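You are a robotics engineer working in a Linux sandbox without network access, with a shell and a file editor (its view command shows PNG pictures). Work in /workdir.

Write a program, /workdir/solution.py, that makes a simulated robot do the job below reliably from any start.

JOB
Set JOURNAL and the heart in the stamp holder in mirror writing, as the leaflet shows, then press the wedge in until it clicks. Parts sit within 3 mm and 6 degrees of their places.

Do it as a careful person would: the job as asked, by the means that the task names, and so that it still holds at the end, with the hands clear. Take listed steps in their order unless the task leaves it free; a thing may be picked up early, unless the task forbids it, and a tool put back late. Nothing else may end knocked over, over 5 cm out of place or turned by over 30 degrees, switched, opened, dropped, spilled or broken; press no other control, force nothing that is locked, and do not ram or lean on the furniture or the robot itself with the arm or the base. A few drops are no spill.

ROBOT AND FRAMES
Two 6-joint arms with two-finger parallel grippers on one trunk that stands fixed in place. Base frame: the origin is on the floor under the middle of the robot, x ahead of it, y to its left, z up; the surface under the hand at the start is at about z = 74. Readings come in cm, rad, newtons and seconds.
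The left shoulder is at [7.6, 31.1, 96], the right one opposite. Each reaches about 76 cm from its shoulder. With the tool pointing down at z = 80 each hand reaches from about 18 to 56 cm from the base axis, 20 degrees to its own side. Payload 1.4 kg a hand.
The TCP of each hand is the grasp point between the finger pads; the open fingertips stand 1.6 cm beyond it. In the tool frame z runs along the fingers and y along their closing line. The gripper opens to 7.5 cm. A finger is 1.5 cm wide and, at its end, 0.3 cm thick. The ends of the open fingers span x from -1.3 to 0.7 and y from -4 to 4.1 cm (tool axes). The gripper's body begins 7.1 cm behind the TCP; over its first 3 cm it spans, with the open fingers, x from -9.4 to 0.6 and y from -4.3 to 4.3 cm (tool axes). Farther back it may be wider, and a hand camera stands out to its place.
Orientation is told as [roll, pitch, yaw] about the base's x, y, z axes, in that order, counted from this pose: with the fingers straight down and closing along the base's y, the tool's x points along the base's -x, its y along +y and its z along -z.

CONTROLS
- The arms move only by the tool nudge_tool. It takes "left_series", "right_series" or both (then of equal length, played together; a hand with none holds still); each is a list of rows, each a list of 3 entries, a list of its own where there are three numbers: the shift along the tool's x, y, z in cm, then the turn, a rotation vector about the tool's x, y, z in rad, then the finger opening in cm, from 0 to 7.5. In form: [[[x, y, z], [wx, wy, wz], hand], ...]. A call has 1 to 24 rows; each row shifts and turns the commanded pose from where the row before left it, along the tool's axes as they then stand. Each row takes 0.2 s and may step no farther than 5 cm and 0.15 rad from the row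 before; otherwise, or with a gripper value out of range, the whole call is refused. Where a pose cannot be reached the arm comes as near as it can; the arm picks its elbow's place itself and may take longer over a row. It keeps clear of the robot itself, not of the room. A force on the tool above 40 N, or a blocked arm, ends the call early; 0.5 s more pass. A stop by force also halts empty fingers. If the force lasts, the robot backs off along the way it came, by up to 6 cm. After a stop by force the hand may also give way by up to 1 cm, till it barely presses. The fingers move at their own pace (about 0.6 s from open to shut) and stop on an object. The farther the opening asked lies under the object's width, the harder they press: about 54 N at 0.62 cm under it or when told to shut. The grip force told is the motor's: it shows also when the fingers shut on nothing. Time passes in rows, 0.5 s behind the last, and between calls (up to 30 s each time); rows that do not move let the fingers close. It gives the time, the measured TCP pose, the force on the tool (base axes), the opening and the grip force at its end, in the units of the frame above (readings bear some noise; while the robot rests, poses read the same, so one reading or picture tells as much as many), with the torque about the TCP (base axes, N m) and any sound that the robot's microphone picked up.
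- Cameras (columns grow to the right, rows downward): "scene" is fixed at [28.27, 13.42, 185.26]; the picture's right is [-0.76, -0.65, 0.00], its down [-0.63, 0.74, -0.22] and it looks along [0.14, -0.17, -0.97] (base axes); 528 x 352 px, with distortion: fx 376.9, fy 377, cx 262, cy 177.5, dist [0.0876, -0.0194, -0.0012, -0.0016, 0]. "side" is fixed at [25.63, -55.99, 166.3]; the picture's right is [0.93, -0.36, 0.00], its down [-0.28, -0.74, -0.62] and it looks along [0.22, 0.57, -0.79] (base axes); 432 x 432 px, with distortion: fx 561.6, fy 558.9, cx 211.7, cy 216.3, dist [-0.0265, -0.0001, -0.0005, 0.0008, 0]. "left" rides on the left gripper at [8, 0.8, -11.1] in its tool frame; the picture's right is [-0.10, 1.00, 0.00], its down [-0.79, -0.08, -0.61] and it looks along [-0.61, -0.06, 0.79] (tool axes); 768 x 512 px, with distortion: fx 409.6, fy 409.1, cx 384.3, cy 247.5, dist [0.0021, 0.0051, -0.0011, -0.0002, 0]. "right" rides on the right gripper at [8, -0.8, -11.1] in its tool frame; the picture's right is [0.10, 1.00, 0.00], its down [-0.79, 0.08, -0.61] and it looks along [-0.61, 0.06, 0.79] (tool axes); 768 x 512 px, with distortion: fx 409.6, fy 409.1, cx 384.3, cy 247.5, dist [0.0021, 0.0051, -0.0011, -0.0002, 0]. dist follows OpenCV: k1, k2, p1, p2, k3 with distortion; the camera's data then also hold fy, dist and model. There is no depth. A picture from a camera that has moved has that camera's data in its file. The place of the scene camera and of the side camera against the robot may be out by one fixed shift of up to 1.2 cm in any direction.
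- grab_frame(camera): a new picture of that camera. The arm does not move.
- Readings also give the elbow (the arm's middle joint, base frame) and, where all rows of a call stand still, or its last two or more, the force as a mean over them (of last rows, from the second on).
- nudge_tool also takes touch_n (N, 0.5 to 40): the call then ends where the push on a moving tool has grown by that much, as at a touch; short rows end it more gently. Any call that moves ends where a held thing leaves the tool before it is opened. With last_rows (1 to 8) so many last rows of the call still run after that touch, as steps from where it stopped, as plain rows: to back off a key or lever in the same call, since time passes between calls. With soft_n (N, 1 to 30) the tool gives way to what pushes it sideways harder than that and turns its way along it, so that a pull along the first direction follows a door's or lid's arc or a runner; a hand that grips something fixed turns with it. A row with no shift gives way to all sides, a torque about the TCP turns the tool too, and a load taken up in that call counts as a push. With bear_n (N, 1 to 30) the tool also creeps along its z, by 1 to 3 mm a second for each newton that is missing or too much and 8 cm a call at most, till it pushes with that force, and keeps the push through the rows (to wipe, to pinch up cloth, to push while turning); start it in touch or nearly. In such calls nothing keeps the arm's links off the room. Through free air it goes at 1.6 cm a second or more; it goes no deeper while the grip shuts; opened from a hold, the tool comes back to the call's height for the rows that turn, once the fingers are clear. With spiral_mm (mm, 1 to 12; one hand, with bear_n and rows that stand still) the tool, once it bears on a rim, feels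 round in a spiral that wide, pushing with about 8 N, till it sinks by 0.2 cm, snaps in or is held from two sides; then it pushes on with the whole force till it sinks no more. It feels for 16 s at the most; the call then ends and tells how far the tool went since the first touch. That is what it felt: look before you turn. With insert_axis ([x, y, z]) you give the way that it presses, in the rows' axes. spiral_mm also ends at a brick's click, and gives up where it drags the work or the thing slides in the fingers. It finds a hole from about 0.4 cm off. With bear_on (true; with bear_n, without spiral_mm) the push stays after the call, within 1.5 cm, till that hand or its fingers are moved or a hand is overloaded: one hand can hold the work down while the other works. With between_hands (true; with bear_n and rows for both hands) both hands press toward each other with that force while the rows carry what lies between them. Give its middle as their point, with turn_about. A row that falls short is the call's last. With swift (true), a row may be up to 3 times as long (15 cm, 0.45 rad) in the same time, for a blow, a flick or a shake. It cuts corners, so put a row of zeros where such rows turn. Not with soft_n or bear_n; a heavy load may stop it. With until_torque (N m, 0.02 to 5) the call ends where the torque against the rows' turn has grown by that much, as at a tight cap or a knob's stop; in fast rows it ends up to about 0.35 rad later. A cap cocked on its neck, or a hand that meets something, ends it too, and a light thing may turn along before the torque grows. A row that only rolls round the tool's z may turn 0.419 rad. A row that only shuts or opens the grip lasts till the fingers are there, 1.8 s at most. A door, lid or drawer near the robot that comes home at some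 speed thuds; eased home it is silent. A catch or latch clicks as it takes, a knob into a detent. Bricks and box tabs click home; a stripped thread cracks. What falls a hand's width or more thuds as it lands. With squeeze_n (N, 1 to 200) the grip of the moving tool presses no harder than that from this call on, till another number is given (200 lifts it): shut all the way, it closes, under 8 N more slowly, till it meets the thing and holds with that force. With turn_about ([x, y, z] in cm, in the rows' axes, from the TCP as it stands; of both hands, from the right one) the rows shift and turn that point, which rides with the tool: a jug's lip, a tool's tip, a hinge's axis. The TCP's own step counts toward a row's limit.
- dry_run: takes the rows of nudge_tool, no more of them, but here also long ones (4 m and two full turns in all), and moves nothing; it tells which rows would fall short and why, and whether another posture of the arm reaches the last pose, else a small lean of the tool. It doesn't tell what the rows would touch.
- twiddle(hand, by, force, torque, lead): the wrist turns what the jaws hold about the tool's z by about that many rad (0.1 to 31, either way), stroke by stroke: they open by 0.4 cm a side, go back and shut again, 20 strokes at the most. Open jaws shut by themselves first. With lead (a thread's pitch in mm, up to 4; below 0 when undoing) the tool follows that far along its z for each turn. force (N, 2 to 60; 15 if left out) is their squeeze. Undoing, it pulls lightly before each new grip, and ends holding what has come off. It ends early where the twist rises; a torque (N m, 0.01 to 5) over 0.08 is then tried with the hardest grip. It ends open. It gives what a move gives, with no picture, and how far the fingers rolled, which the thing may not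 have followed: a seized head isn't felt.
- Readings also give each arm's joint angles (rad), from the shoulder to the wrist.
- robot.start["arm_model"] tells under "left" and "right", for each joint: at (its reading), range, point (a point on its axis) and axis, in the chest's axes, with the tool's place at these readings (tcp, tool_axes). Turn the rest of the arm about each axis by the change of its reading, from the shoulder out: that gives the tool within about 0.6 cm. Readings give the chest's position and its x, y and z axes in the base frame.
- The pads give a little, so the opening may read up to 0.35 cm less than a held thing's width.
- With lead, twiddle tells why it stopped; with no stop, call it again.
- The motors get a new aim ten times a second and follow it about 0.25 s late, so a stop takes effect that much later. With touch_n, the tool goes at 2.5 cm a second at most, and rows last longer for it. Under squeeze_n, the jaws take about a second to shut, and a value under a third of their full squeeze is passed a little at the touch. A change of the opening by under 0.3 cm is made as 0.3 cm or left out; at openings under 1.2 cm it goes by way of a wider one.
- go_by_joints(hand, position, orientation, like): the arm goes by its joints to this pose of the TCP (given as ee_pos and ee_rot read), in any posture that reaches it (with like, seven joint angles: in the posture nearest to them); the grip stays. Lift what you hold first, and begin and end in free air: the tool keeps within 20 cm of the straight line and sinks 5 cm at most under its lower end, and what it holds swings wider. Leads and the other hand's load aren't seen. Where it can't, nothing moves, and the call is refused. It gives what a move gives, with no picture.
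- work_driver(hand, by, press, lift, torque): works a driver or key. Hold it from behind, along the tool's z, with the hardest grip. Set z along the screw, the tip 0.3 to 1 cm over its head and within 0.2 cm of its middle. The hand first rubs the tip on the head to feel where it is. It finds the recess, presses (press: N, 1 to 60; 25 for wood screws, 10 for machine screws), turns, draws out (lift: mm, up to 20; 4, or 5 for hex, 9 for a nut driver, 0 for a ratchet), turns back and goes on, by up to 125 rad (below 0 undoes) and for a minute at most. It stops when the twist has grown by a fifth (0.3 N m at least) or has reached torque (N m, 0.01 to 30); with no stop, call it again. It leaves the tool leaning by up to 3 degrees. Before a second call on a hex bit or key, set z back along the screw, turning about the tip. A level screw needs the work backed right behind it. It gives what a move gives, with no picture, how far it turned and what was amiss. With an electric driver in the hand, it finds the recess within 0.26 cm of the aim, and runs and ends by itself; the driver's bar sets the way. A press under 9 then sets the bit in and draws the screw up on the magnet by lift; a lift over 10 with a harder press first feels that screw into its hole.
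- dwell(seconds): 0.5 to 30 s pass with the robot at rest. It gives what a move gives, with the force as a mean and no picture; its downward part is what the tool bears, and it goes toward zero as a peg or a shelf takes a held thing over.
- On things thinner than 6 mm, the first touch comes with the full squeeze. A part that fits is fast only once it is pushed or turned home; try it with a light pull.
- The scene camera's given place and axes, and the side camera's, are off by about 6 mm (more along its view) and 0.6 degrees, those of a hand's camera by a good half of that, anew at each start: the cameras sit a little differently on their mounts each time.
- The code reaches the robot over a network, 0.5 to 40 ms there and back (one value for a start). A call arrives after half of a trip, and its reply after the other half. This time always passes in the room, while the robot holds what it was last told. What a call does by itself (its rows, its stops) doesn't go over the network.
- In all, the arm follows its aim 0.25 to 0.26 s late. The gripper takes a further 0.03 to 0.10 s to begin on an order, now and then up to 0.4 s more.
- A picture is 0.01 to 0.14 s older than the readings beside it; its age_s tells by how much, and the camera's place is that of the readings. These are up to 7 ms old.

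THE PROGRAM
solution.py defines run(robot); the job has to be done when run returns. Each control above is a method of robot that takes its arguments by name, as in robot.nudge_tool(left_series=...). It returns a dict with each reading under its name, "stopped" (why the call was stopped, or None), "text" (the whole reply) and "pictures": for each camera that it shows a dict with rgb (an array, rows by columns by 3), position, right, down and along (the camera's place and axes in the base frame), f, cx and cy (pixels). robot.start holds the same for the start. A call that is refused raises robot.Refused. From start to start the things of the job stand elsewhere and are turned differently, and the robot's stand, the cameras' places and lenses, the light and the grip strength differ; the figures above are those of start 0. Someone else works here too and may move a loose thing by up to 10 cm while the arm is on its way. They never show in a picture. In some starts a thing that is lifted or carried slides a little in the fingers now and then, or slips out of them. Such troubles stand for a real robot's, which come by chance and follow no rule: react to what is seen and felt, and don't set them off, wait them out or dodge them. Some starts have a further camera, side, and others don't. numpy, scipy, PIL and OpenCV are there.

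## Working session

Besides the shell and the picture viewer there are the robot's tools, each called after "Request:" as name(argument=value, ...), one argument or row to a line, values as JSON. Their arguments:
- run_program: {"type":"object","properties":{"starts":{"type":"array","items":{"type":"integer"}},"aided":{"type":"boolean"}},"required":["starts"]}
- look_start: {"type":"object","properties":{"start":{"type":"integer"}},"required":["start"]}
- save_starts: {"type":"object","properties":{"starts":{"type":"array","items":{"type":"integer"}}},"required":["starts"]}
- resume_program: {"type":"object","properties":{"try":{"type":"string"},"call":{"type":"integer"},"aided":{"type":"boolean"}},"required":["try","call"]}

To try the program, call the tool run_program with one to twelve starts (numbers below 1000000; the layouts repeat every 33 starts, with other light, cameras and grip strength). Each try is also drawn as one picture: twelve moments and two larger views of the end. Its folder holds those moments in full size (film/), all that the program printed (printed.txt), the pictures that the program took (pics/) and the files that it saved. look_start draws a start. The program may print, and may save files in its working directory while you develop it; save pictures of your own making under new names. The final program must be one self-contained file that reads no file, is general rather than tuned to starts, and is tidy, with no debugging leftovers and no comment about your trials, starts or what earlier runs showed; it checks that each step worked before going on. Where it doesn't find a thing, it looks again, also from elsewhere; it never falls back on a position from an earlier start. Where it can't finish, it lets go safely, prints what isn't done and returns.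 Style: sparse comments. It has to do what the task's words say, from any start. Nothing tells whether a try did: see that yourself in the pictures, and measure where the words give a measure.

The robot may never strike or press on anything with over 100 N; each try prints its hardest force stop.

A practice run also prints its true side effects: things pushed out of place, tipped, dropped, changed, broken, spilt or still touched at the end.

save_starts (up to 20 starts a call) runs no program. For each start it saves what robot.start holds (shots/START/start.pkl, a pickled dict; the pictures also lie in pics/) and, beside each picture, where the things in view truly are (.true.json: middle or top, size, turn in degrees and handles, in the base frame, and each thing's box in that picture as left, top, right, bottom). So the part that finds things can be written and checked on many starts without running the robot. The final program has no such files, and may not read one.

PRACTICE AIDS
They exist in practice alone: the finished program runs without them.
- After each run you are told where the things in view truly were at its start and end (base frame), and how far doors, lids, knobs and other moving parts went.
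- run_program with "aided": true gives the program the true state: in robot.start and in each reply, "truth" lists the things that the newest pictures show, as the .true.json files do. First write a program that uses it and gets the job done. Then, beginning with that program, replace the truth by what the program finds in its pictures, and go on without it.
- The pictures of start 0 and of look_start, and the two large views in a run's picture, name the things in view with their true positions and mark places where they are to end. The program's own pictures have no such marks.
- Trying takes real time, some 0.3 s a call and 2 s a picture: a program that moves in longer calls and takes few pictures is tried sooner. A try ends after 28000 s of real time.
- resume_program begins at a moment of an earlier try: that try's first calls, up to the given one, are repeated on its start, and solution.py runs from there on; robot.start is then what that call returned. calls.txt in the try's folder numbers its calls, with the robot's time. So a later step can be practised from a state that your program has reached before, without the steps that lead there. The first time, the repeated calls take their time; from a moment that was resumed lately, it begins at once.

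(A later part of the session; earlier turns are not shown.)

Request:
run_program(
  starts=[133,134,135,136,137,138,139,140,141,142,143,144],
  aided=false,
)

```text
start 133: the program ran to its end; ended at 398 s after 257 calls; force stops 0; side effects: none; picture: runs/037_start133/film.png
truly, at the start (base frame, cm): stamp holder middle [49.2, 13.3, 75.0], turned 22.0 degrees; letter j block middle [54.2, 25.7, 75.6], turned -82.0 degrees; letter o block middle [48.3, 24.8, 75.6], turned -82.0 degrees; letter u block middle [39.3, -4.2, 75.6], turned -61.0 degrees; letter r block middle [44.6, -1.3, 75.6], turned -61.0 degrees; letter n block middle [47.4, 30.2, 75.6], turned -82.0 degrees; letter a block middle [52.6, 36.5, 75.6], turned -82.0 degrees; letter l block middle [46.6, 35.7, 75.6], turned -82.0 degrees; heart block middle [42.0, -9.0, 75.6], turned -61.0 degrees; locking wedge middle [44.7, -13.8, 75.5], turned -61.0 degrees; grey type tray middle [50.4, 30.7, 74.4], turned -82.0 degrees; letter e block middle [53.4, 31.1, 75.6], turned -82.0 degrees; letter t block middle [49.9, -10.9, 75.6], turned -61.0 degrees; white type tray middle [44.6, -7.5, 74.4], turned -61.0 degrees; letter s block middle [47.2, -6.1, 75.6], turned -61.0 degrees
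truly, at the end (base frame, cm): stamp holder middle [30.8, -1.2, 75.0], turned -98.0 degrees; letter j block middle [29.9, -7.6, 76.2], turned -98.0 degrees; letter o block middle [30.1, -6.1, 76.2], turned -98.0 degrees; letter u block middle [30.3, -4.4, 76.2], turned -98.0 degrees; letter r block middle [30.6, -2.8, 76.2], turned -98.0 degrees; letter n block middle [30.8, -1.2, 76.2], turned -98.0 degrees; letter a block middle [31.1, 0.4, 76.2], turned -98.0 degrees; letter l block middle [31.3, 1.9, 76.2], turned -98.0 degrees; heart block middle [31.5, 3.4, 76.2], turned -98.0 degrees; locking wedge middle [31.7, 4.9, 76.1], turned 82.0 degrees; grey type tray middle [50.4, 30.7, 74.4], turned -82.0 degrees; letter e block middle [53.4, 31.1, 75.6], turned -82.0 degrees
done

start 134: the program ran to its end; ended at 498 s after 319 calls; force stops 0; side effects: none; picture: runs/037_start134/film.png
truly, at the start (base frame, cm): stamp holder middle [55.2, -7.9, 75.0], turned -91.0 degrees; letter j block middle [41.8, 19.5, 75.6], turned -127.0 degrees; letter o block middle [37.1, 23.2, 75.6], turned -127.0 degrees; letter u block middle [40.7, -15.8, 75.6], turned -103.0 degrees; letter r block middle [46.6, -17.1, 75.6], turned -103.0 degrees; letter n block middle [40.4, 27.6, 75.6], turned -127.0 degrees; letter a block middle [48.5, 28.3, 75.6], turned -127.0 degrees; letter l block middle [43.7, 31.9, 75.6], turned -127.0 degrees; heart block middle [39.5, -21.1, 75.6], turned -103.0 degrees; locking wedge middle [38.3, -26.5, 75.5], turned -103.0 degrees; white type tray middle [42.5, -21.8, 74.4], turned -103.0 degrees; letter s block middle [45.4, -22.4, 75.6], turned -103.0 degrees; letter t block middle [44.2, -27.8, 75.6],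 turned -103.0 degrees; letter e block middle [45.2, 23.9, 75.6], turned -127.0 degrees; grey type tray middle [42.8, 25.7, 74.4], turned -127.0 degrees
truly, at the end (base frame, cm): stamp holder middle [31.3, -1.9, 75.0], turned -89.0 degrees; letter j block middle [31.5, -8.2, 76.2], turned -89.0 degrees; letter o block middle [31.5, -6.8, 76.2], turned -89.0 degrees; letter u block middle [31.4, -5.1, 76.2], turned -89.0 degrees; letter r block middle [31.4, -3.5, 76.2], turned -89.0 degrees; letter n block middle [31.3, -1.8, 76.2], turned -89.0 degrees; letter a block middle [31.3, -0.2, 76.2], turned -89.0 degrees; letter l block middle [31.3, 1.3, 76.2], turned -89.0 degrees; heart block middle [31.3, 2.8, 76.2], turned -89.0 degrees; locking wedge middle [31.2, 4.4, 76.1], turned 92.0 degrees; letter t block middle [44.2, -27.8, 75.6], turned -103.0 degrees; grey type tray middle [42.8, 25.7, 74.4], turned -127.0 degrees; letter e block middle [45.2, 23.9, 75.6], turned -127.0 degrees; white type tray middle [42.5, -21.8, 74.4], turned -103.0 degrees; letter s block middle [45.4, -22.4, 75.6], turned -103.0 degrees
done

start 135: the program ran to its end; ended at 458 s after 297 calls; force stops 0; side effects: none; picture: runs/037_start135/film.png
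truly, at the start (base frame, cm): stamp holder middle [49.8, 0.0, 75.0], turned 56.0 degrees; letter j block middle [51.8, 18.5, 75.6], turned -110.0 degrees; letter o block middle [46.1, 20.6, 75.6], turned -110.0 degrees; letter u block middle [51.7, -17.8, 75.6], turned -95.0 degrees; letter r block middle [57.6, -18.4, 75.6], turned -95.0 degrees; letter n block middle [48.0, 25.7, 75.6], turned -110.0 degrees; letter a block middle [55.6, 28.8, 75.6], turned -110.0 degrees; letter l block middle [49.9, 30.9, 75.6], turned -110.0 degrees; heart block middle [51.2, -23.3, 75.6], turned -95.0 degrees; locking wedge middle [50.7, -28.8, 75.5], turned -95.0 degrees; letter t block middle [56.6, -29.3, 75.6], turned -95.0 degrees; grey type tray middle [50.9, 24.7, 74.4], turned -110.0 degrees; white type tray middle [54.2, -23.6, 74.4], turned -95.0 degrees; letter s block middle [57.1, -23.9, 75.6], turned -95.0 degrees; letter e block middle [53.7, 23.7, 75.6], turned -110.0 degrees
truly, at the end (base frame, cm): stamp holder middle [31.8, -1.0, 75.0], turned -90.0 degrees; letter j block middle [31.9, -7.3, 76.2], turned -89.0 degrees; letter o block middle [31.9, -5.9, 76.2], turned -90.0 degrees; letter u block middle [31.9, -4.2, 76.2], turned -90.0 degrees; letter r block middle [31.9, -2.6, 76.2], turned -90.0 degrees; letter n block middle [31.8, -0.9, 76.2], turned -89.0 degrees; letter a block middle [31.8, 0.7, 76.2], turned -89.0 degrees; letter l block middle [31.8, 2.2, 76.2], turned -89.0 degrees; heart block middle [31.8, 3.7, 76.2], turned -89.0 degrees; locking wedge middle [31.8, 5.2, 76.1], turned 90.0 degrees; grey type tray middle [50.9, 24.7, 74.4], turned -110.0 degrees; letter t block middle [56.6, -29.3, 75.6], turned -95.0 degrees; letter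 e block middle [53.7, 23.7, 75.6], turned -110.0 degrees; white type tray middle [54.2, -23.6, 74.4], turned -95.0 degrees; letter s block middle [57.1, -23.9, 75.6], turned -95.0 degrees
done

start 136: the program ran to its end; ended at 441 s after 286 calls; force stops 0; side effects: none; picture: runs/037_start136/film.png
truly, at the start (base frame, cm): stamp holder middle [56.4, 2.2, 75.0], turned -174.0 degrees; letter j block middle [48.1, 15.4, 75.6], turned -125.0 degrees; letter o block middle [43.2, 18.8, 75.6], turned -125.0 degrees; letter u block middle [36.4, -16.5, 75.6], turned -69.0 degrees; letter r block middle [42.0, -14.4, 75.6], turned -69.0 degrees; letter n block middle [46.3, 23.3, 75.6], turned -125.0 degrees; letter a block middle [54.4, 24.4, 75.6], turned -125.0 degrees; letter l block middle [49.5, 27.8, 75.6], turned -125.0 degrees; heart block middle [38.4, -21.7, 75.6], turned -69.0 degrees; locking wedge middle [40.4, -26.8, 75.5], turned -69.0 degrees; letter s block middle [44.0, -19.5, 75.6], turned -69.0 degrees; white type tray middle [41.2, -20.6, 74.4], turned -69.0 degrees; grey type tray middle [48.8, 21.6, 74.4], turned -125.0 degrees; letter e block middle [51.3, 19.9, 75.6], turned -125.0 degrees; letter t block middle [46.0, -24.6, 75.6], turned -69.0 degrees
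truly, at the end (base frame, cm): stamp holder middle [31.5, -1.0, 75.0], turned -90.0 degrees; letter j block middle [31.5, -7.4, 76.2], turned -90.0 degrees; letter o block middle [31.5, -5.9, 76.2], turned -90.0 degrees; letter u block middle [31.5, -4.3, 76.2], turned -90.0 degrees; letter r block middle [31.5, -2.6, 76.2], turned -90.0 degrees; letter n block middle [31.5, -1.0, 76.2], turned -90.0 degrees; letter a block middle [31.5, 0.6, 76.2], turned -90.0 degrees; letter l block middle [31.5, 2.2, 76.2], turned -90.0 degrees; heart block middle [31.5, 3.6, 76.2], turned -90.0 degrees; locking wedge middle [31.5, 5.3, 76.1], turned 90.0 degrees; letter t block middle [46.0, -24.6, 75.6], turned -69.0 degrees; white type tray middle [41.2, -20.6, 74.4], turned -69.0 degrees; letter s block middle [44.0, -19.5, 75.6], turned -69.0 degrees; grey type tray middle [48.8, 21.6, 74.4], turned -125.0 degrees; letter e block middle [51.3, 19.9, 75.6], turned -125.0 degrees
done

start 137: the program ran to its end; ended at 459 s after 306 calls; force stops 0; side effects: none; picture: runs/037_start137/film.png
truly, at the start (base frame, cm): stamp holder middle [48.7, 2.4, 75.0], turned 45.0 degrees; letter j block middle [58.2, 22.3, 75.6], turned -94.0 degrees; letter o block middle [52.3, 22.8, 75.6], turned -94.0 degrees; letter u block middle [48.5, -15.6, 75.6], turned -108.0 degrees; letter r block middle [54.2, -17.5, 75.6], turned -108.0 degrees; letter n block middle [52.7, 28.3, 75.6], turned -94.0 degrees; letter a block middle [59.1, 33.3, 75.6], turned -94.0 degrees; letter l block middle [53.1, 33.8, 75.6], turned -94.0 degrees; heart block middle [46.8, -20.8, 75.6], turned -108.0 degrees; locking wedge middle [45.1, -26.1, 75.5], turned -108.0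 degrees; letter t block middle [50.8, -27.9, 75.6], turned -108.0 degrees; white type tray middle [49.6, -21.8, 74.4], turned -108.0 degrees; letter s block middle [52.5, -22.7, 75.6], turned -108.0 degrees; grey type tray middle [55.7, 28.0, 74.4], turned -94.0 degrees; letter e block middle [58.7, 27.8, 75.6], turned -94.0 degrees
truly, at the end (base frame, cm): stamp holder middle [31.3, -0.5, 75.0], turned -89.0 degrees; letter j block middle [31.4, -6.8, 76.2], turned -89.0 degrees; letter o block middle [31.4, -5.4, 76.2], turned -89.0 degrees; letter u block middle [31.3, -3.7, 76.2], turned -89.0 degrees; letter r block middle [31.3, -2.1, 76.2], turned -89.0 degrees; letter n block middle [31.3, -0.4, 76.2], turned -89.0 degrees; letter a block middle [31.3, 1.2, 76.2], turned -89.0 degrees; letter l block middle [31.2, 2.7, 76.2], turned -89.0 degrees; heart block middle [31.2, 4.2, 76.2], turned -89.0 degrees; locking wedge middle [31.2, 5.8, 76.1], turned -90.0 degrees; letter t block middle [50.8, -27.9, 75.6], turned -108.0 degrees; white type tray middle [49.6, -21.8, 74.4], turned -108.0 degrees; grey type tray middle [55.7, 28.0, 74.4], turned -94.0 degrees; letter s block middle [52.5, -22.7, 75.6], turned -108.0 degrees; letter e block middle [58.7, 27.8, 75.6], turned -94.0 degrees
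done

start 138: the program ran to its end; ended at 487 s after 310 calls; force stops 0; side effects: none; picture: runs/037_start138/film.png
truly, at the start (base frame, cm): stamp holder middle [62.4, -7.7, 75.0], turned 57.0 degrees; letter j block middle [49.2, 7.1, 75.6], turned -101.0 degrees; letter o block middle [43.3, 8.3, 75.6], turned -101.0 degrees; letter u block middle [57.2, -26.5, 75.6], turned -83.0 degrees; letter r block middle [63.1, -25.7, 75.6], turned -83.0 degrees; letter n block middle [44.4, 13.7, 75.6], turned -101.0 degrees; letter a block middle [51.4, 17.9, 75.6], turned -101.0 degrees; letter l block middle [45.5, 19.1, 75.6], turned -101.0 degrees; heart block middle [57.9, -32.0, 75.6], turned -83.0 degrees; locking wedge middle [58.6, -37.4, 75.5], turned -83.0 degrees; grey type tray middle [47.3, 13.1, 74.4], turned -101.0 degrees
truly, at the end (base frame, cm): stamp holder middle [30.7, -1.1, 75.0], turned -89.0 degrees; letter j block middle [30.8, -7.4, 76.2], turned -90.0 degrees; letter o block middle [30.8, -6.0, 76.2], turned -89.0 degrees; letter u block middle [30.7, -4.3, 76.2], turned -90.0 degrees; letter r block middle [30.7, -2.7, 76.2], turned -90.0 degrees; letter n block middle [30.7, -1.0, 76.2], turned -90.0 degrees; letter a block middle [30.7, 0.6, 76.2], turned -90.0 degrees; letter l block middle [30.7, 2.1, 76.2], turned -90.0 degrees; heart block middle [30.7, 3.6, 76.2], turned -90.0 degrees; locking wedge middle [30.7, 5.2, 76.1], turned -89.0 degrees; white type tray middle [60.9, -31.6, 74.4], turned -83.0 degrees; letter t block middle [64.6, -36.6, 75.6], turned -83.0 degrees
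the holder slipped out of the fingers
done

start 139: the program ran to its end; ended at 466 s after 296 calls; force stops 0; side effects: none; picture: runs/037_start139/film.png
truly, at the start (base frame, cm): stamp holder middle [57.5, 2.4, 75.0], turned 104.0 degrees; letter j block middle [57.0, 22.4, 75.6], turned -95.0 degrees; letter o block middle [51.0, 23.0, 75.6], turned -95.0 degrees; letter u block middle [42.6, -20.5, 75.6], turned -93.0 degrees; letter r block middle [48.6, -20.7, 75.6], turned -93.0 degrees; letter n block middle [51.5, 28.5, 75.6], turned -95.0 degrees; letter a block middle [58.0, 33.4, 75.6], turned -95.0 degrees; letter l block middle [52.0, 33.9, 75.6], turned -95.0 degrees; heart block middle [42.4, -26.0, 75.6], turned -93.0 degrees; locking wedge middle [42.1, -31.5, 75.5], turned -93.0 degrees; white type tray middle [45.4, -26.1, 74.4], turned -93.0 degrees; letter s block middle [48.4, -26.2, 75.6], turned -93.0 degrees; letter t block middle [48.1, -31.7, 75.6], turned -93.0 degrees; grey type tray middle [54.5, 28.2, 74.4], turned -95.0 degrees
truly, at the end (base frame, cm): stamp holder middle [31.2, -1.4, 75.0], turned -89.0 degrees; letter j block middle [31.3, -7.7, 76.2], turned -89.0 degrees; letter o block middle [31.3, -6.3, 76.2], turned -89.0 degrees; letter u block middle [31.3, -4.6, 76.2], turned -89.0 degrees; letter r block middle [31.2, -3.0, 76.2], turned -89.0 degrees; letter n block middle [31.2, -1.3, 76.2], turned -89.0 degrees; letter a block middle [31.2, 0.3, 76.2], turned -89.0 degrees; letter l block middle [31.2, 1.8, 76.2], turned -89.0 degrees; heart block middle [31.2, 3.3, 76.2], turned -89.0 degrees; locking wedge middle [31.1, 4.9, 76.1], turned 90.0 degrees; letter t block middle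 [48.1, -31.7, 75.6], turned -93.0 degrees; white type tray middle [45.4, -26.1, 74.4], turned -93.0 degrees; letter s block middle [48.4, -26.2, 75.6], turned -93.0 degrees; grey type tray middle [54.5, 28.2, 74.4], turned -95.0 degrees; letter e block middle [57.5, 27.9, 75.6], turned -95.0 degrees
done

start 140: the program ran to its end; ended at 412 s after 271 calls; force stops 0; side effects: none; picture: runs/037_start140/film.png
truly, at the start (base frame, cm): stamp holder middle [51.2, 0.3, 75.0], turned -165.0 degrees; letter j block middle [50.6, 14.1, 75.6], turned -89.0 degrees; letter o block middle [44.6, 14.0, 75.6], turned -89.0 degrees; letter u block middle [38.5, -11.0, 75.6], turned -99.0 degrees; letter r block middle [44.4, -11.9, 75.6], turned -99.0 degrees; letter n block middle [44.4, 19.5, 75.6], turned -89.0 degrees; letter a block middle [50.3, 25.1, 75.6], turned -89.0 degrees; letter l block middle [44.3, 25.0, 75.6], turned -89.0 degrees; heart block middle [37.6, -16.4, 75.6], turned -99.0 degrees; locking wedge middle [36.7, -21.8, 75.5], turned -99.0 degrees; white type tray middle [40.5, -16.9, 74.4], turned -99.0 degrees; letter s block middle [43.5, -17.4, 75.6], turned -99.0 degrees; grey type tray middle [47.4, 19.5, 74.4], turned -89.0 degrees; letter e block middle [50.4, 19.6, 75.6], turned -89.0 degrees; letter t block middle [42.6, -22.8, 75.6], turned -99.0 degrees
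truly, at the end (base frame, cm): stamp holder middle [29.7, -1.6, 75.0], turned -90.0 degrees; letter j block middle [29.8, -7.9, 76.2], turned -90.0 degrees; letter o block middle [29.8, -6.5, 76.2], turned -90.0 degrees; letter u block middle [29.7, -4.8, 76.2], turned -90.0 degrees; letter r block middle [29.7, -3.2, 76.2], turned -90.0 degrees; letter n block middle [29.7, -1.5, 76.2], turned -90.0 degrees; letter a block middle [29.7, 0.1, 76.2], turned -90.0 degrees; letter l block middle [29.7, 1.6, 76.2], turned -90.0 degrees; heart block middle [29.7, 3.1, 76.2], turned -90.0 degrees; locking wedge middle [29.7, 4.6, 76.1], turned -89.0 degrees; letter t block middle [42.6, -22.8, 75.6], turned -99.0 degrees; white type tray middle [40.5, -16.9, 74.4], turned -99.0 degrees; letter s block middle [43.5, -17.4, 75.6], turned -99.0 degrees; grey type tray middle [47.4, 19.5, 74.4], turned -89.0 degrees; letter e block middle [50.4, 19.6, 75.6], turned -89.0 degrees
done

start 141: the program ran to its end; ended at 424 s after 269 calls; force stops 0; side effects: none; picture: runs/037_start141/film.png
truly, at the start (base frame, cm): stamp holder middle [53.2, 1.9, 75.0], turned -142.0 degrees; letter j block middle [48.2, 23.5, 75.6], turned -106.0 degrees; letter o block middle [42.4, 25.2, 75.6], turned -106.0 degrees; letter u block middle [42.5, -16.9, 75.6], turned -72.0 degrees; letter r block middle [48.2, -15.1, 75.6], turned -72.0 degrees; letter n block middle [44.0, 30.4, 75.6], turned -106.0 degrees; letter a block middle [51.3, 34.0, 75.6], turned -106.0 degrees; letter l block middle [45.5, 35.7, 75.6], turned -106.0 degrees; heart block middle [44.2, -22.2, 75.6], turned -72.0 degrees; locking wedge middle [45.9, -27.4, 75.5], turned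 -72.0 degrees; letter e block middle [49.7, 28.8, 75.6], turned -106.0 degrees; grey type tray middle [46.8, 29.6, 74.4], turned -106.0 degrees; white type tray middle [47.0, -21.2, 74.4], turned -72.0 degrees; letter s block middle [49.9, -20.3, 75.6], turned -72.0 degrees; letter t block middle [51.6, -25.5, 75.6], turned -72.0 degrees
truly, at the end (base frame, cm): stamp holder middle [30.6, -1.3, 75.0], turned -89.0 degrees; letter j block middle [30.7, -7.6, 76.2], turned -89.0 degrees; letter o block middle [30.7, -6.2, 76.2], turned -89.0 degrees; letter u block middle [30.7, -4.5, 76.2], turned -89.0 degrees; letter r block middle [30.7, -2.9, 76.2], turned -89.0 degrees; letter n block middle [30.7, -1.2, 76.2], turned -89.0 degrees; letter a block middle [30.6, 0.4, 76.2], turned -89.0 degrees; letter l block middle [30.6, 1.9, 76.2], turned -89.0 degrees; heart block middle [30.6, 3.4, 76.2], turned -89.0 degrees; locking wedge middle [30.5, 5.0, 76.1], turned 91.0 degrees; grey type tray middle [46.8, 29.6, 74.4], turned -106.0 degrees; letter e block middle [49.7, 28.8, 75.6], turned -106.0 degrees; letter t block middle [51.6, -25.5, 75.6], turned -72.0 degrees; white type tray middle [47.0, -21.2, 74.4], turned -72.0 degrees; letter s block middle [49.9, -20.3, 75.6], turned -72.0 degrees
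done

start 142: the program ran to its end; ended at 546 s after 349 calls; force stops 0; side effects: none; picture: runs/037_start142/film.png
truly, at the start (base frame, cm): stamp holder middle [38.0, -5.6, 75.0], turned -66.0 degrees; letter j block middle [52.3, 20.5, 75.6], turned -58.0 degrees; letter o block middle [47.3, 17.3, 75.6], turned -58.0 degrees; letter u block middle [46.6, -26.8, 75.6], turned -122.0 degrees; letter r block middle [51.7, -30.0, 75.6], turned -122.0 degrees; letter n block middle [44.3, 21.9, 75.6], turned -58.0 degrees; letter a block middle [46.5, 29.8, 75.6], turned -58.0 degrees; letter l block middle [41.4, 26.6, 75.6], turned -58.0 degrees; heart block middle [43.7, -31.4, 75.6], turned -122.0 degrees; locking wedge middle [40.8, -36.1, 75.5], turned -122.0 degrees; white type tray middle [46.2, -33.0, 74.4], turned -122.0 degrees; letter s block middle [48.8, -34.6, 75.6], turned -122.0 degrees; letter t block middle [45.8, -39.3, 75.6], turned -122.0 degrees; letter e block middle [49.4, 25.1, 75.6], turned -58.0 degrees; grey type tray middle [46.9, 23.5, 74.4], turned -58.0 degrees
truly, at the end (base frame, cm): stamp holder middle [31.2, -1.6, 75.0], turned -90.0 degrees; letter j block middle [31.2, -8.0, 76.2], turned -90.0 degrees; letter o block middle [31.2, -6.5, 76.2], turned -90.0 degrees; letter u block middle [31.2, -4.9, 76.2], turned -90.0 degrees; letter r block middle [31.2, -3.2, 76.2], turned -90.0 degrees; letter n block middle [31.2, -1.6, 76.2], turned -90.0 degrees; letter a block middle [31.2, 0.0, 76.2], turned -90.0 degrees; letter l block middle [31.2, 1.5, 76.2], turned -90.0 degrees; heart block middle [31.2, 3.0, 76.2], turned -90.0 degrees; locking wedge middle [31.2, 4.6, 76.1], turned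 -90.0 degrees; letter t block middle [45.8, -39.3, 75.6], turned -122.0 degrees; white type tray middle [46.2, -33.0, 74.4], turned -122.0 degrees; letter s block middle [48.8, -34.6, 75.6], turned -122.0 degrees; letter e block middle [49.4, 25.1, 75.6], turned -58.0 degrees; grey type tray middle [46.9, 23.5, 74.4], turned -58.0 degrees
done

start 143: the program ran to its end; ended at 506 s after 334 calls; force stops 0; side effects: none; picture: runs/037_start143/film.png
truly, at the start (base frame, cm): stamp holder middle [56.3, -3.6, 75.0], turned -163.0 degrees; letter j block middle [59.9, 17.8, 75.6], turned -60.0 degrees; letter o block middle [54.7, 14.8, 75.6], turned -60.0 degrees; letter u block middle [52.6, -19.9, 75.6], turned -102.0 degrees; letter r block middle [58.5, -21.1, 75.6], turned -102.0 degrees; letter n block middle [52.0, 19.6, 75.6], turned -60.0 degrees; letter a block middle [54.5, 27.4, 75.6], turned -60.0 degrees; letter l block middle [49.3, 24.4, 75.6], turned -60.0 degrees; heart block middle [51.5, -25.3, 75.6], turned -102.0 degrees; locking wedge middle [50.4, -30.7, 75.5], turned -102.0 degrees; letter t block middle [56.3, -31.9, 75.6], turned -102.0 degrees; white type tray middle [54.5, -25.9, 74.4], turned -102.0 degrees; letter s block middle [57.4, -26.5, 75.6], turned -102.0 degrees; grey type tray middle [54.6, 21.1, 74.4], turned -60.0 degrees; letter e block middle [57.2, 22.6, 75.6], turned -60.0 degrees
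truly, at the end (base frame, cm): stamp holder middle [28.3, -2.1, 75.0], turned -93.0 degrees; letter j block middle [27.9, -8.4, 76.2], turned -93.0 degrees; letter o block middle [28.0, -6.9, 76.2], turned -93.0 degrees; letter u block middle [28.1, -5.3, 76.2], turned -93.0 degrees; letter r block middle [28.2, -3.7, 76.2], turned -93.0 degrees; letter n block middle [28.3, -2.0, 76.2], turned -93.0 degrees; letter a block middle [28.4, -0.4, 76.2], turned -93.0 degrees; letter l block middle [28.4, 1.1, 76.2], turned -93.0 degrees; heart block middle [28.5, 2.6, 76.2], turned -93.0 degrees; locking wedge middle [28.6, 4.1, 76.1], turned 87.0 degrees; letter t block middle [56.3, -31.9, 75.6], turned -102.0 degrees; white type tray middle [54.5, -25.9, 74.4], turned -102.0 degrees; letter s block middle [57.4, -26.5, 75.6], turned -102.0 degrees; grey type tray middle [54.6, 21.1, 74.4], turned -60.0 degrees; letter e block middle [57.2, 22.6, 75.6], turned -60.0 degrees
done

start 144: the program ran to its end; ended at 517 s after 348 calls; force stops 0; side effects: none; picture: runs/037_start144/film.png
truly, at the start (base frame, cm): stamp holder middle [52.5, 11.9, 75.0], turned 2.0 degrees; letter j block middle [43.8, 24.1, 75.6], turned -129.0 degrees; letter o block middle [39.2, 27.9, 75.6], turned -129.0 degrees; letter u block middle [47.8, -6.5, 75.6], turned -69.0 degrees; letter r block middle [53.4, -4.4, 75.6], turned -69.0 degrees; letter n block middle [42.7, 32.1, 75.6], turned -129.0 degrees; letter a block middle [50.8, 32.6, 75.6], turned -129.0 degrees; letter l block middle [46.2, 36.4, 75.6], turned -129.0 degrees; heart block middle [49.7, -11.6, 75.6], turned -69.0 degrees; locking wedge middle [51.7, -16.8, 75.5], turned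 -69.0 degrees; letter e block middle [47.3, 28.3, 75.6], turned -129.0 degrees; grey type tray middle [45.0, 30.2, 74.4], turned -129.0 degrees; letter s block middle [55.4, -9.5, 75.6], turned -69.0 degrees; white type tray middle [52.5, -10.6, 74.4], turned -69.0 degrees; letter t block middle [57.3, -14.6, 75.6], turned -69.0 degrees
truly, at the end (base frame, cm): stamp holder middle [29.9, -0.9, 75.0], turned -90.0 degrees; letter j block middle [29.9, -7.3, 76.2], turned -90.0 degrees; letter o block middle [29.9, -5.8, 76.2], turned -90.0 degrees; letter u block middle [29.9, -4.1, 76.2], turned -91.0 degrees; letter r block middle [29.9, -2.5, 76.2], turned -90.0 degrees; letter n block middle [29.9, -0.8, 76.2], turned -90.0 degrees; letter a block middle [29.9, 0.8, 76.2], turned -91.0 degrees; letter l block middle [29.9, 2.3, 76.2], turned -91.0 degrees; heart block middle [29.9, 3.8, 76.2], turned -91.0 degrees; locking wedge middle [29.9, 5.4, 76.1], turned 90.0 degrees; grey type tray middle [45.0, 30.2, 74.4], turned -129.0 degrees; letter e block middle [47.3, 28.3, 75.6], turned -129.0 degrees
done
```

View /workdir/runs/037_start138/film.png

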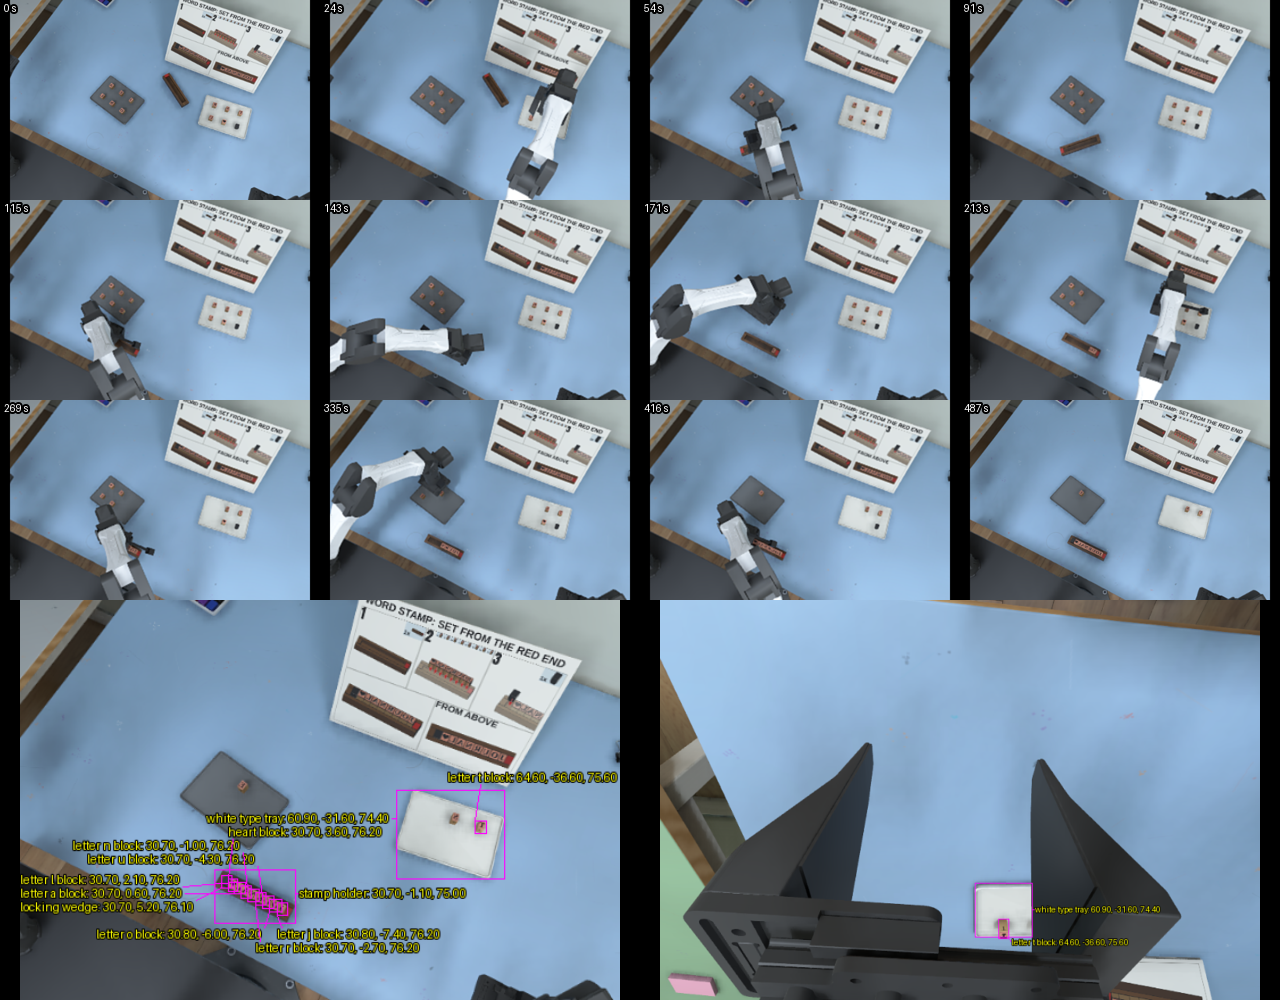

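```bash
cd /workdir && ls runs/037_start138 runs/037_start138/film; ls runs/037_start138/pics | tail -4; for r in runs/037*; do echo $r $(grep -c -i -e snap -e click $r/calls.txt) $(grep -c -i thud $r/calls.txt); done; head -c 600 runs/037_start138/calls.txt
```

```text
runs/037_start138:
calls.txt
film
film.png
pics
printed.txt
solution.py

runs/037_start138/film:
00_0s.png
01_24s.png
02_54s.png
03_91s.png
04_115s.png
05_143s.png
06_171s.png
07_213s.png
08_269s.png
09_335s.png
10_416s.png
11_487s.png
336_left.json
336_left.png
349_right.json
349_right.png
runs/037_start133 0 0
runs/037_start134 0 0
runs/037_start135 0 0
runs/037_start136 0 0
runs/037_start137 0 0
runs/037_start138 0 0
runs/037_start139 0 0
runs/037_start140 0 0
runs/037_start141 0 0
runs/037_start142 0 0
runs/037_start143 0 0
runs/037_start144 0 0
1 1.9 s nudge_tool
2 3.6 s nudge_tool
3 3.6 s grab_frame
4 7.5 s nudge_tool
5 7.5 s grab_frame
6 11.2 s nudge_tool
7 11.2 s grab_frame
8 16.8 s nudge_tool
9 16.8 s grab_frame
10 20.9 s nudge_tool
11 24.2 s nudge_tool
12 24.2 s grab_frame
13 28.9 s nudge_tool
14 29.0 s grab_frame
15 34.6 s nudge_tool
16 36.5 s nudge_tool
17 36.5 s grab_frame
18 42.5 s nudge_tool
19 42.5 s grab_frame
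20 44.6 s nudge_tool
21 46.2 s nudge_tool
22 47.6 s nudge_tool
23 47.6 s grab_frame
24 52.4 s nudge_tool
25 52.4 s grab_frame
26 54.1 s nudge_tool
27 55.0 s nudge_tool
28 56.5 s nudge_tool
29 58.0 s nudge_tool
30 58
```

```bash
cd /workdir && cat > dev/last.py <<'E'
import sys,glob,cv2,numpy as np
tiles=[]
for r in sorted(glob.glob(f'/workdir/runs/{sys.argv[1]}_*')):
    f=sorted(glob.glob(r+'/pics/*_left.png')+glob.glob(r+'/pics/*_right.png'),key=lambda s:int(s.split('/')[-1].split('_')[0]))[-1]
    im=cv2.imread(f); g=im.astype(np.float32)+4
    m=((np.log(g[...,2]/g[...,0])>0.25)&(g[...,2]>45)).astype(np.uint8)
    m[:, :110]=0; m[:, -110:]=0
    m=cv2.morphologyEx(m,cv2.MORPH_CLOSE,np.ones((9,9),np.uint8))
    n,l,s,c=cv2.connectedComponentsWithStats(m)
    k=max(range(1,n),key=lambda k:s[k,4]/(1+np.hypot(c[k,0]-384,c[k,1]-130)/60))
    p=np.argwhere(l==k)[:,::-1].astype(float); mu=p.mean(0); d=np.linalg.svd(p-mu,full_matrices=False)[2][0]
    if d[0]<0: d=-d
    M=cv2.getRotationMatrix2D(tuple(mu),np.degrees(np.arctan2(d[1],d[0])),1.25); M[:,2]+=np.array([240,70])-mu
    t=cv2.warpAffine(im,M,(480,140),flags=cv2.INTER_CUBIC)
    cv2.putText(t,r.split('start')[-1],(4,16),0,0.55,(0,255,255),2); tiles.append(t)
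while len(tiles)%2: tiles.append(tiles[0]*0)
cv2.imwrite('/workdir/tmp/a.png',np.vstack([np.hstack(tiles[k:k+2]) for k in range(0,len(tiles),2)]))
E
python dev/last.py 037
```

```text
(no output)
```

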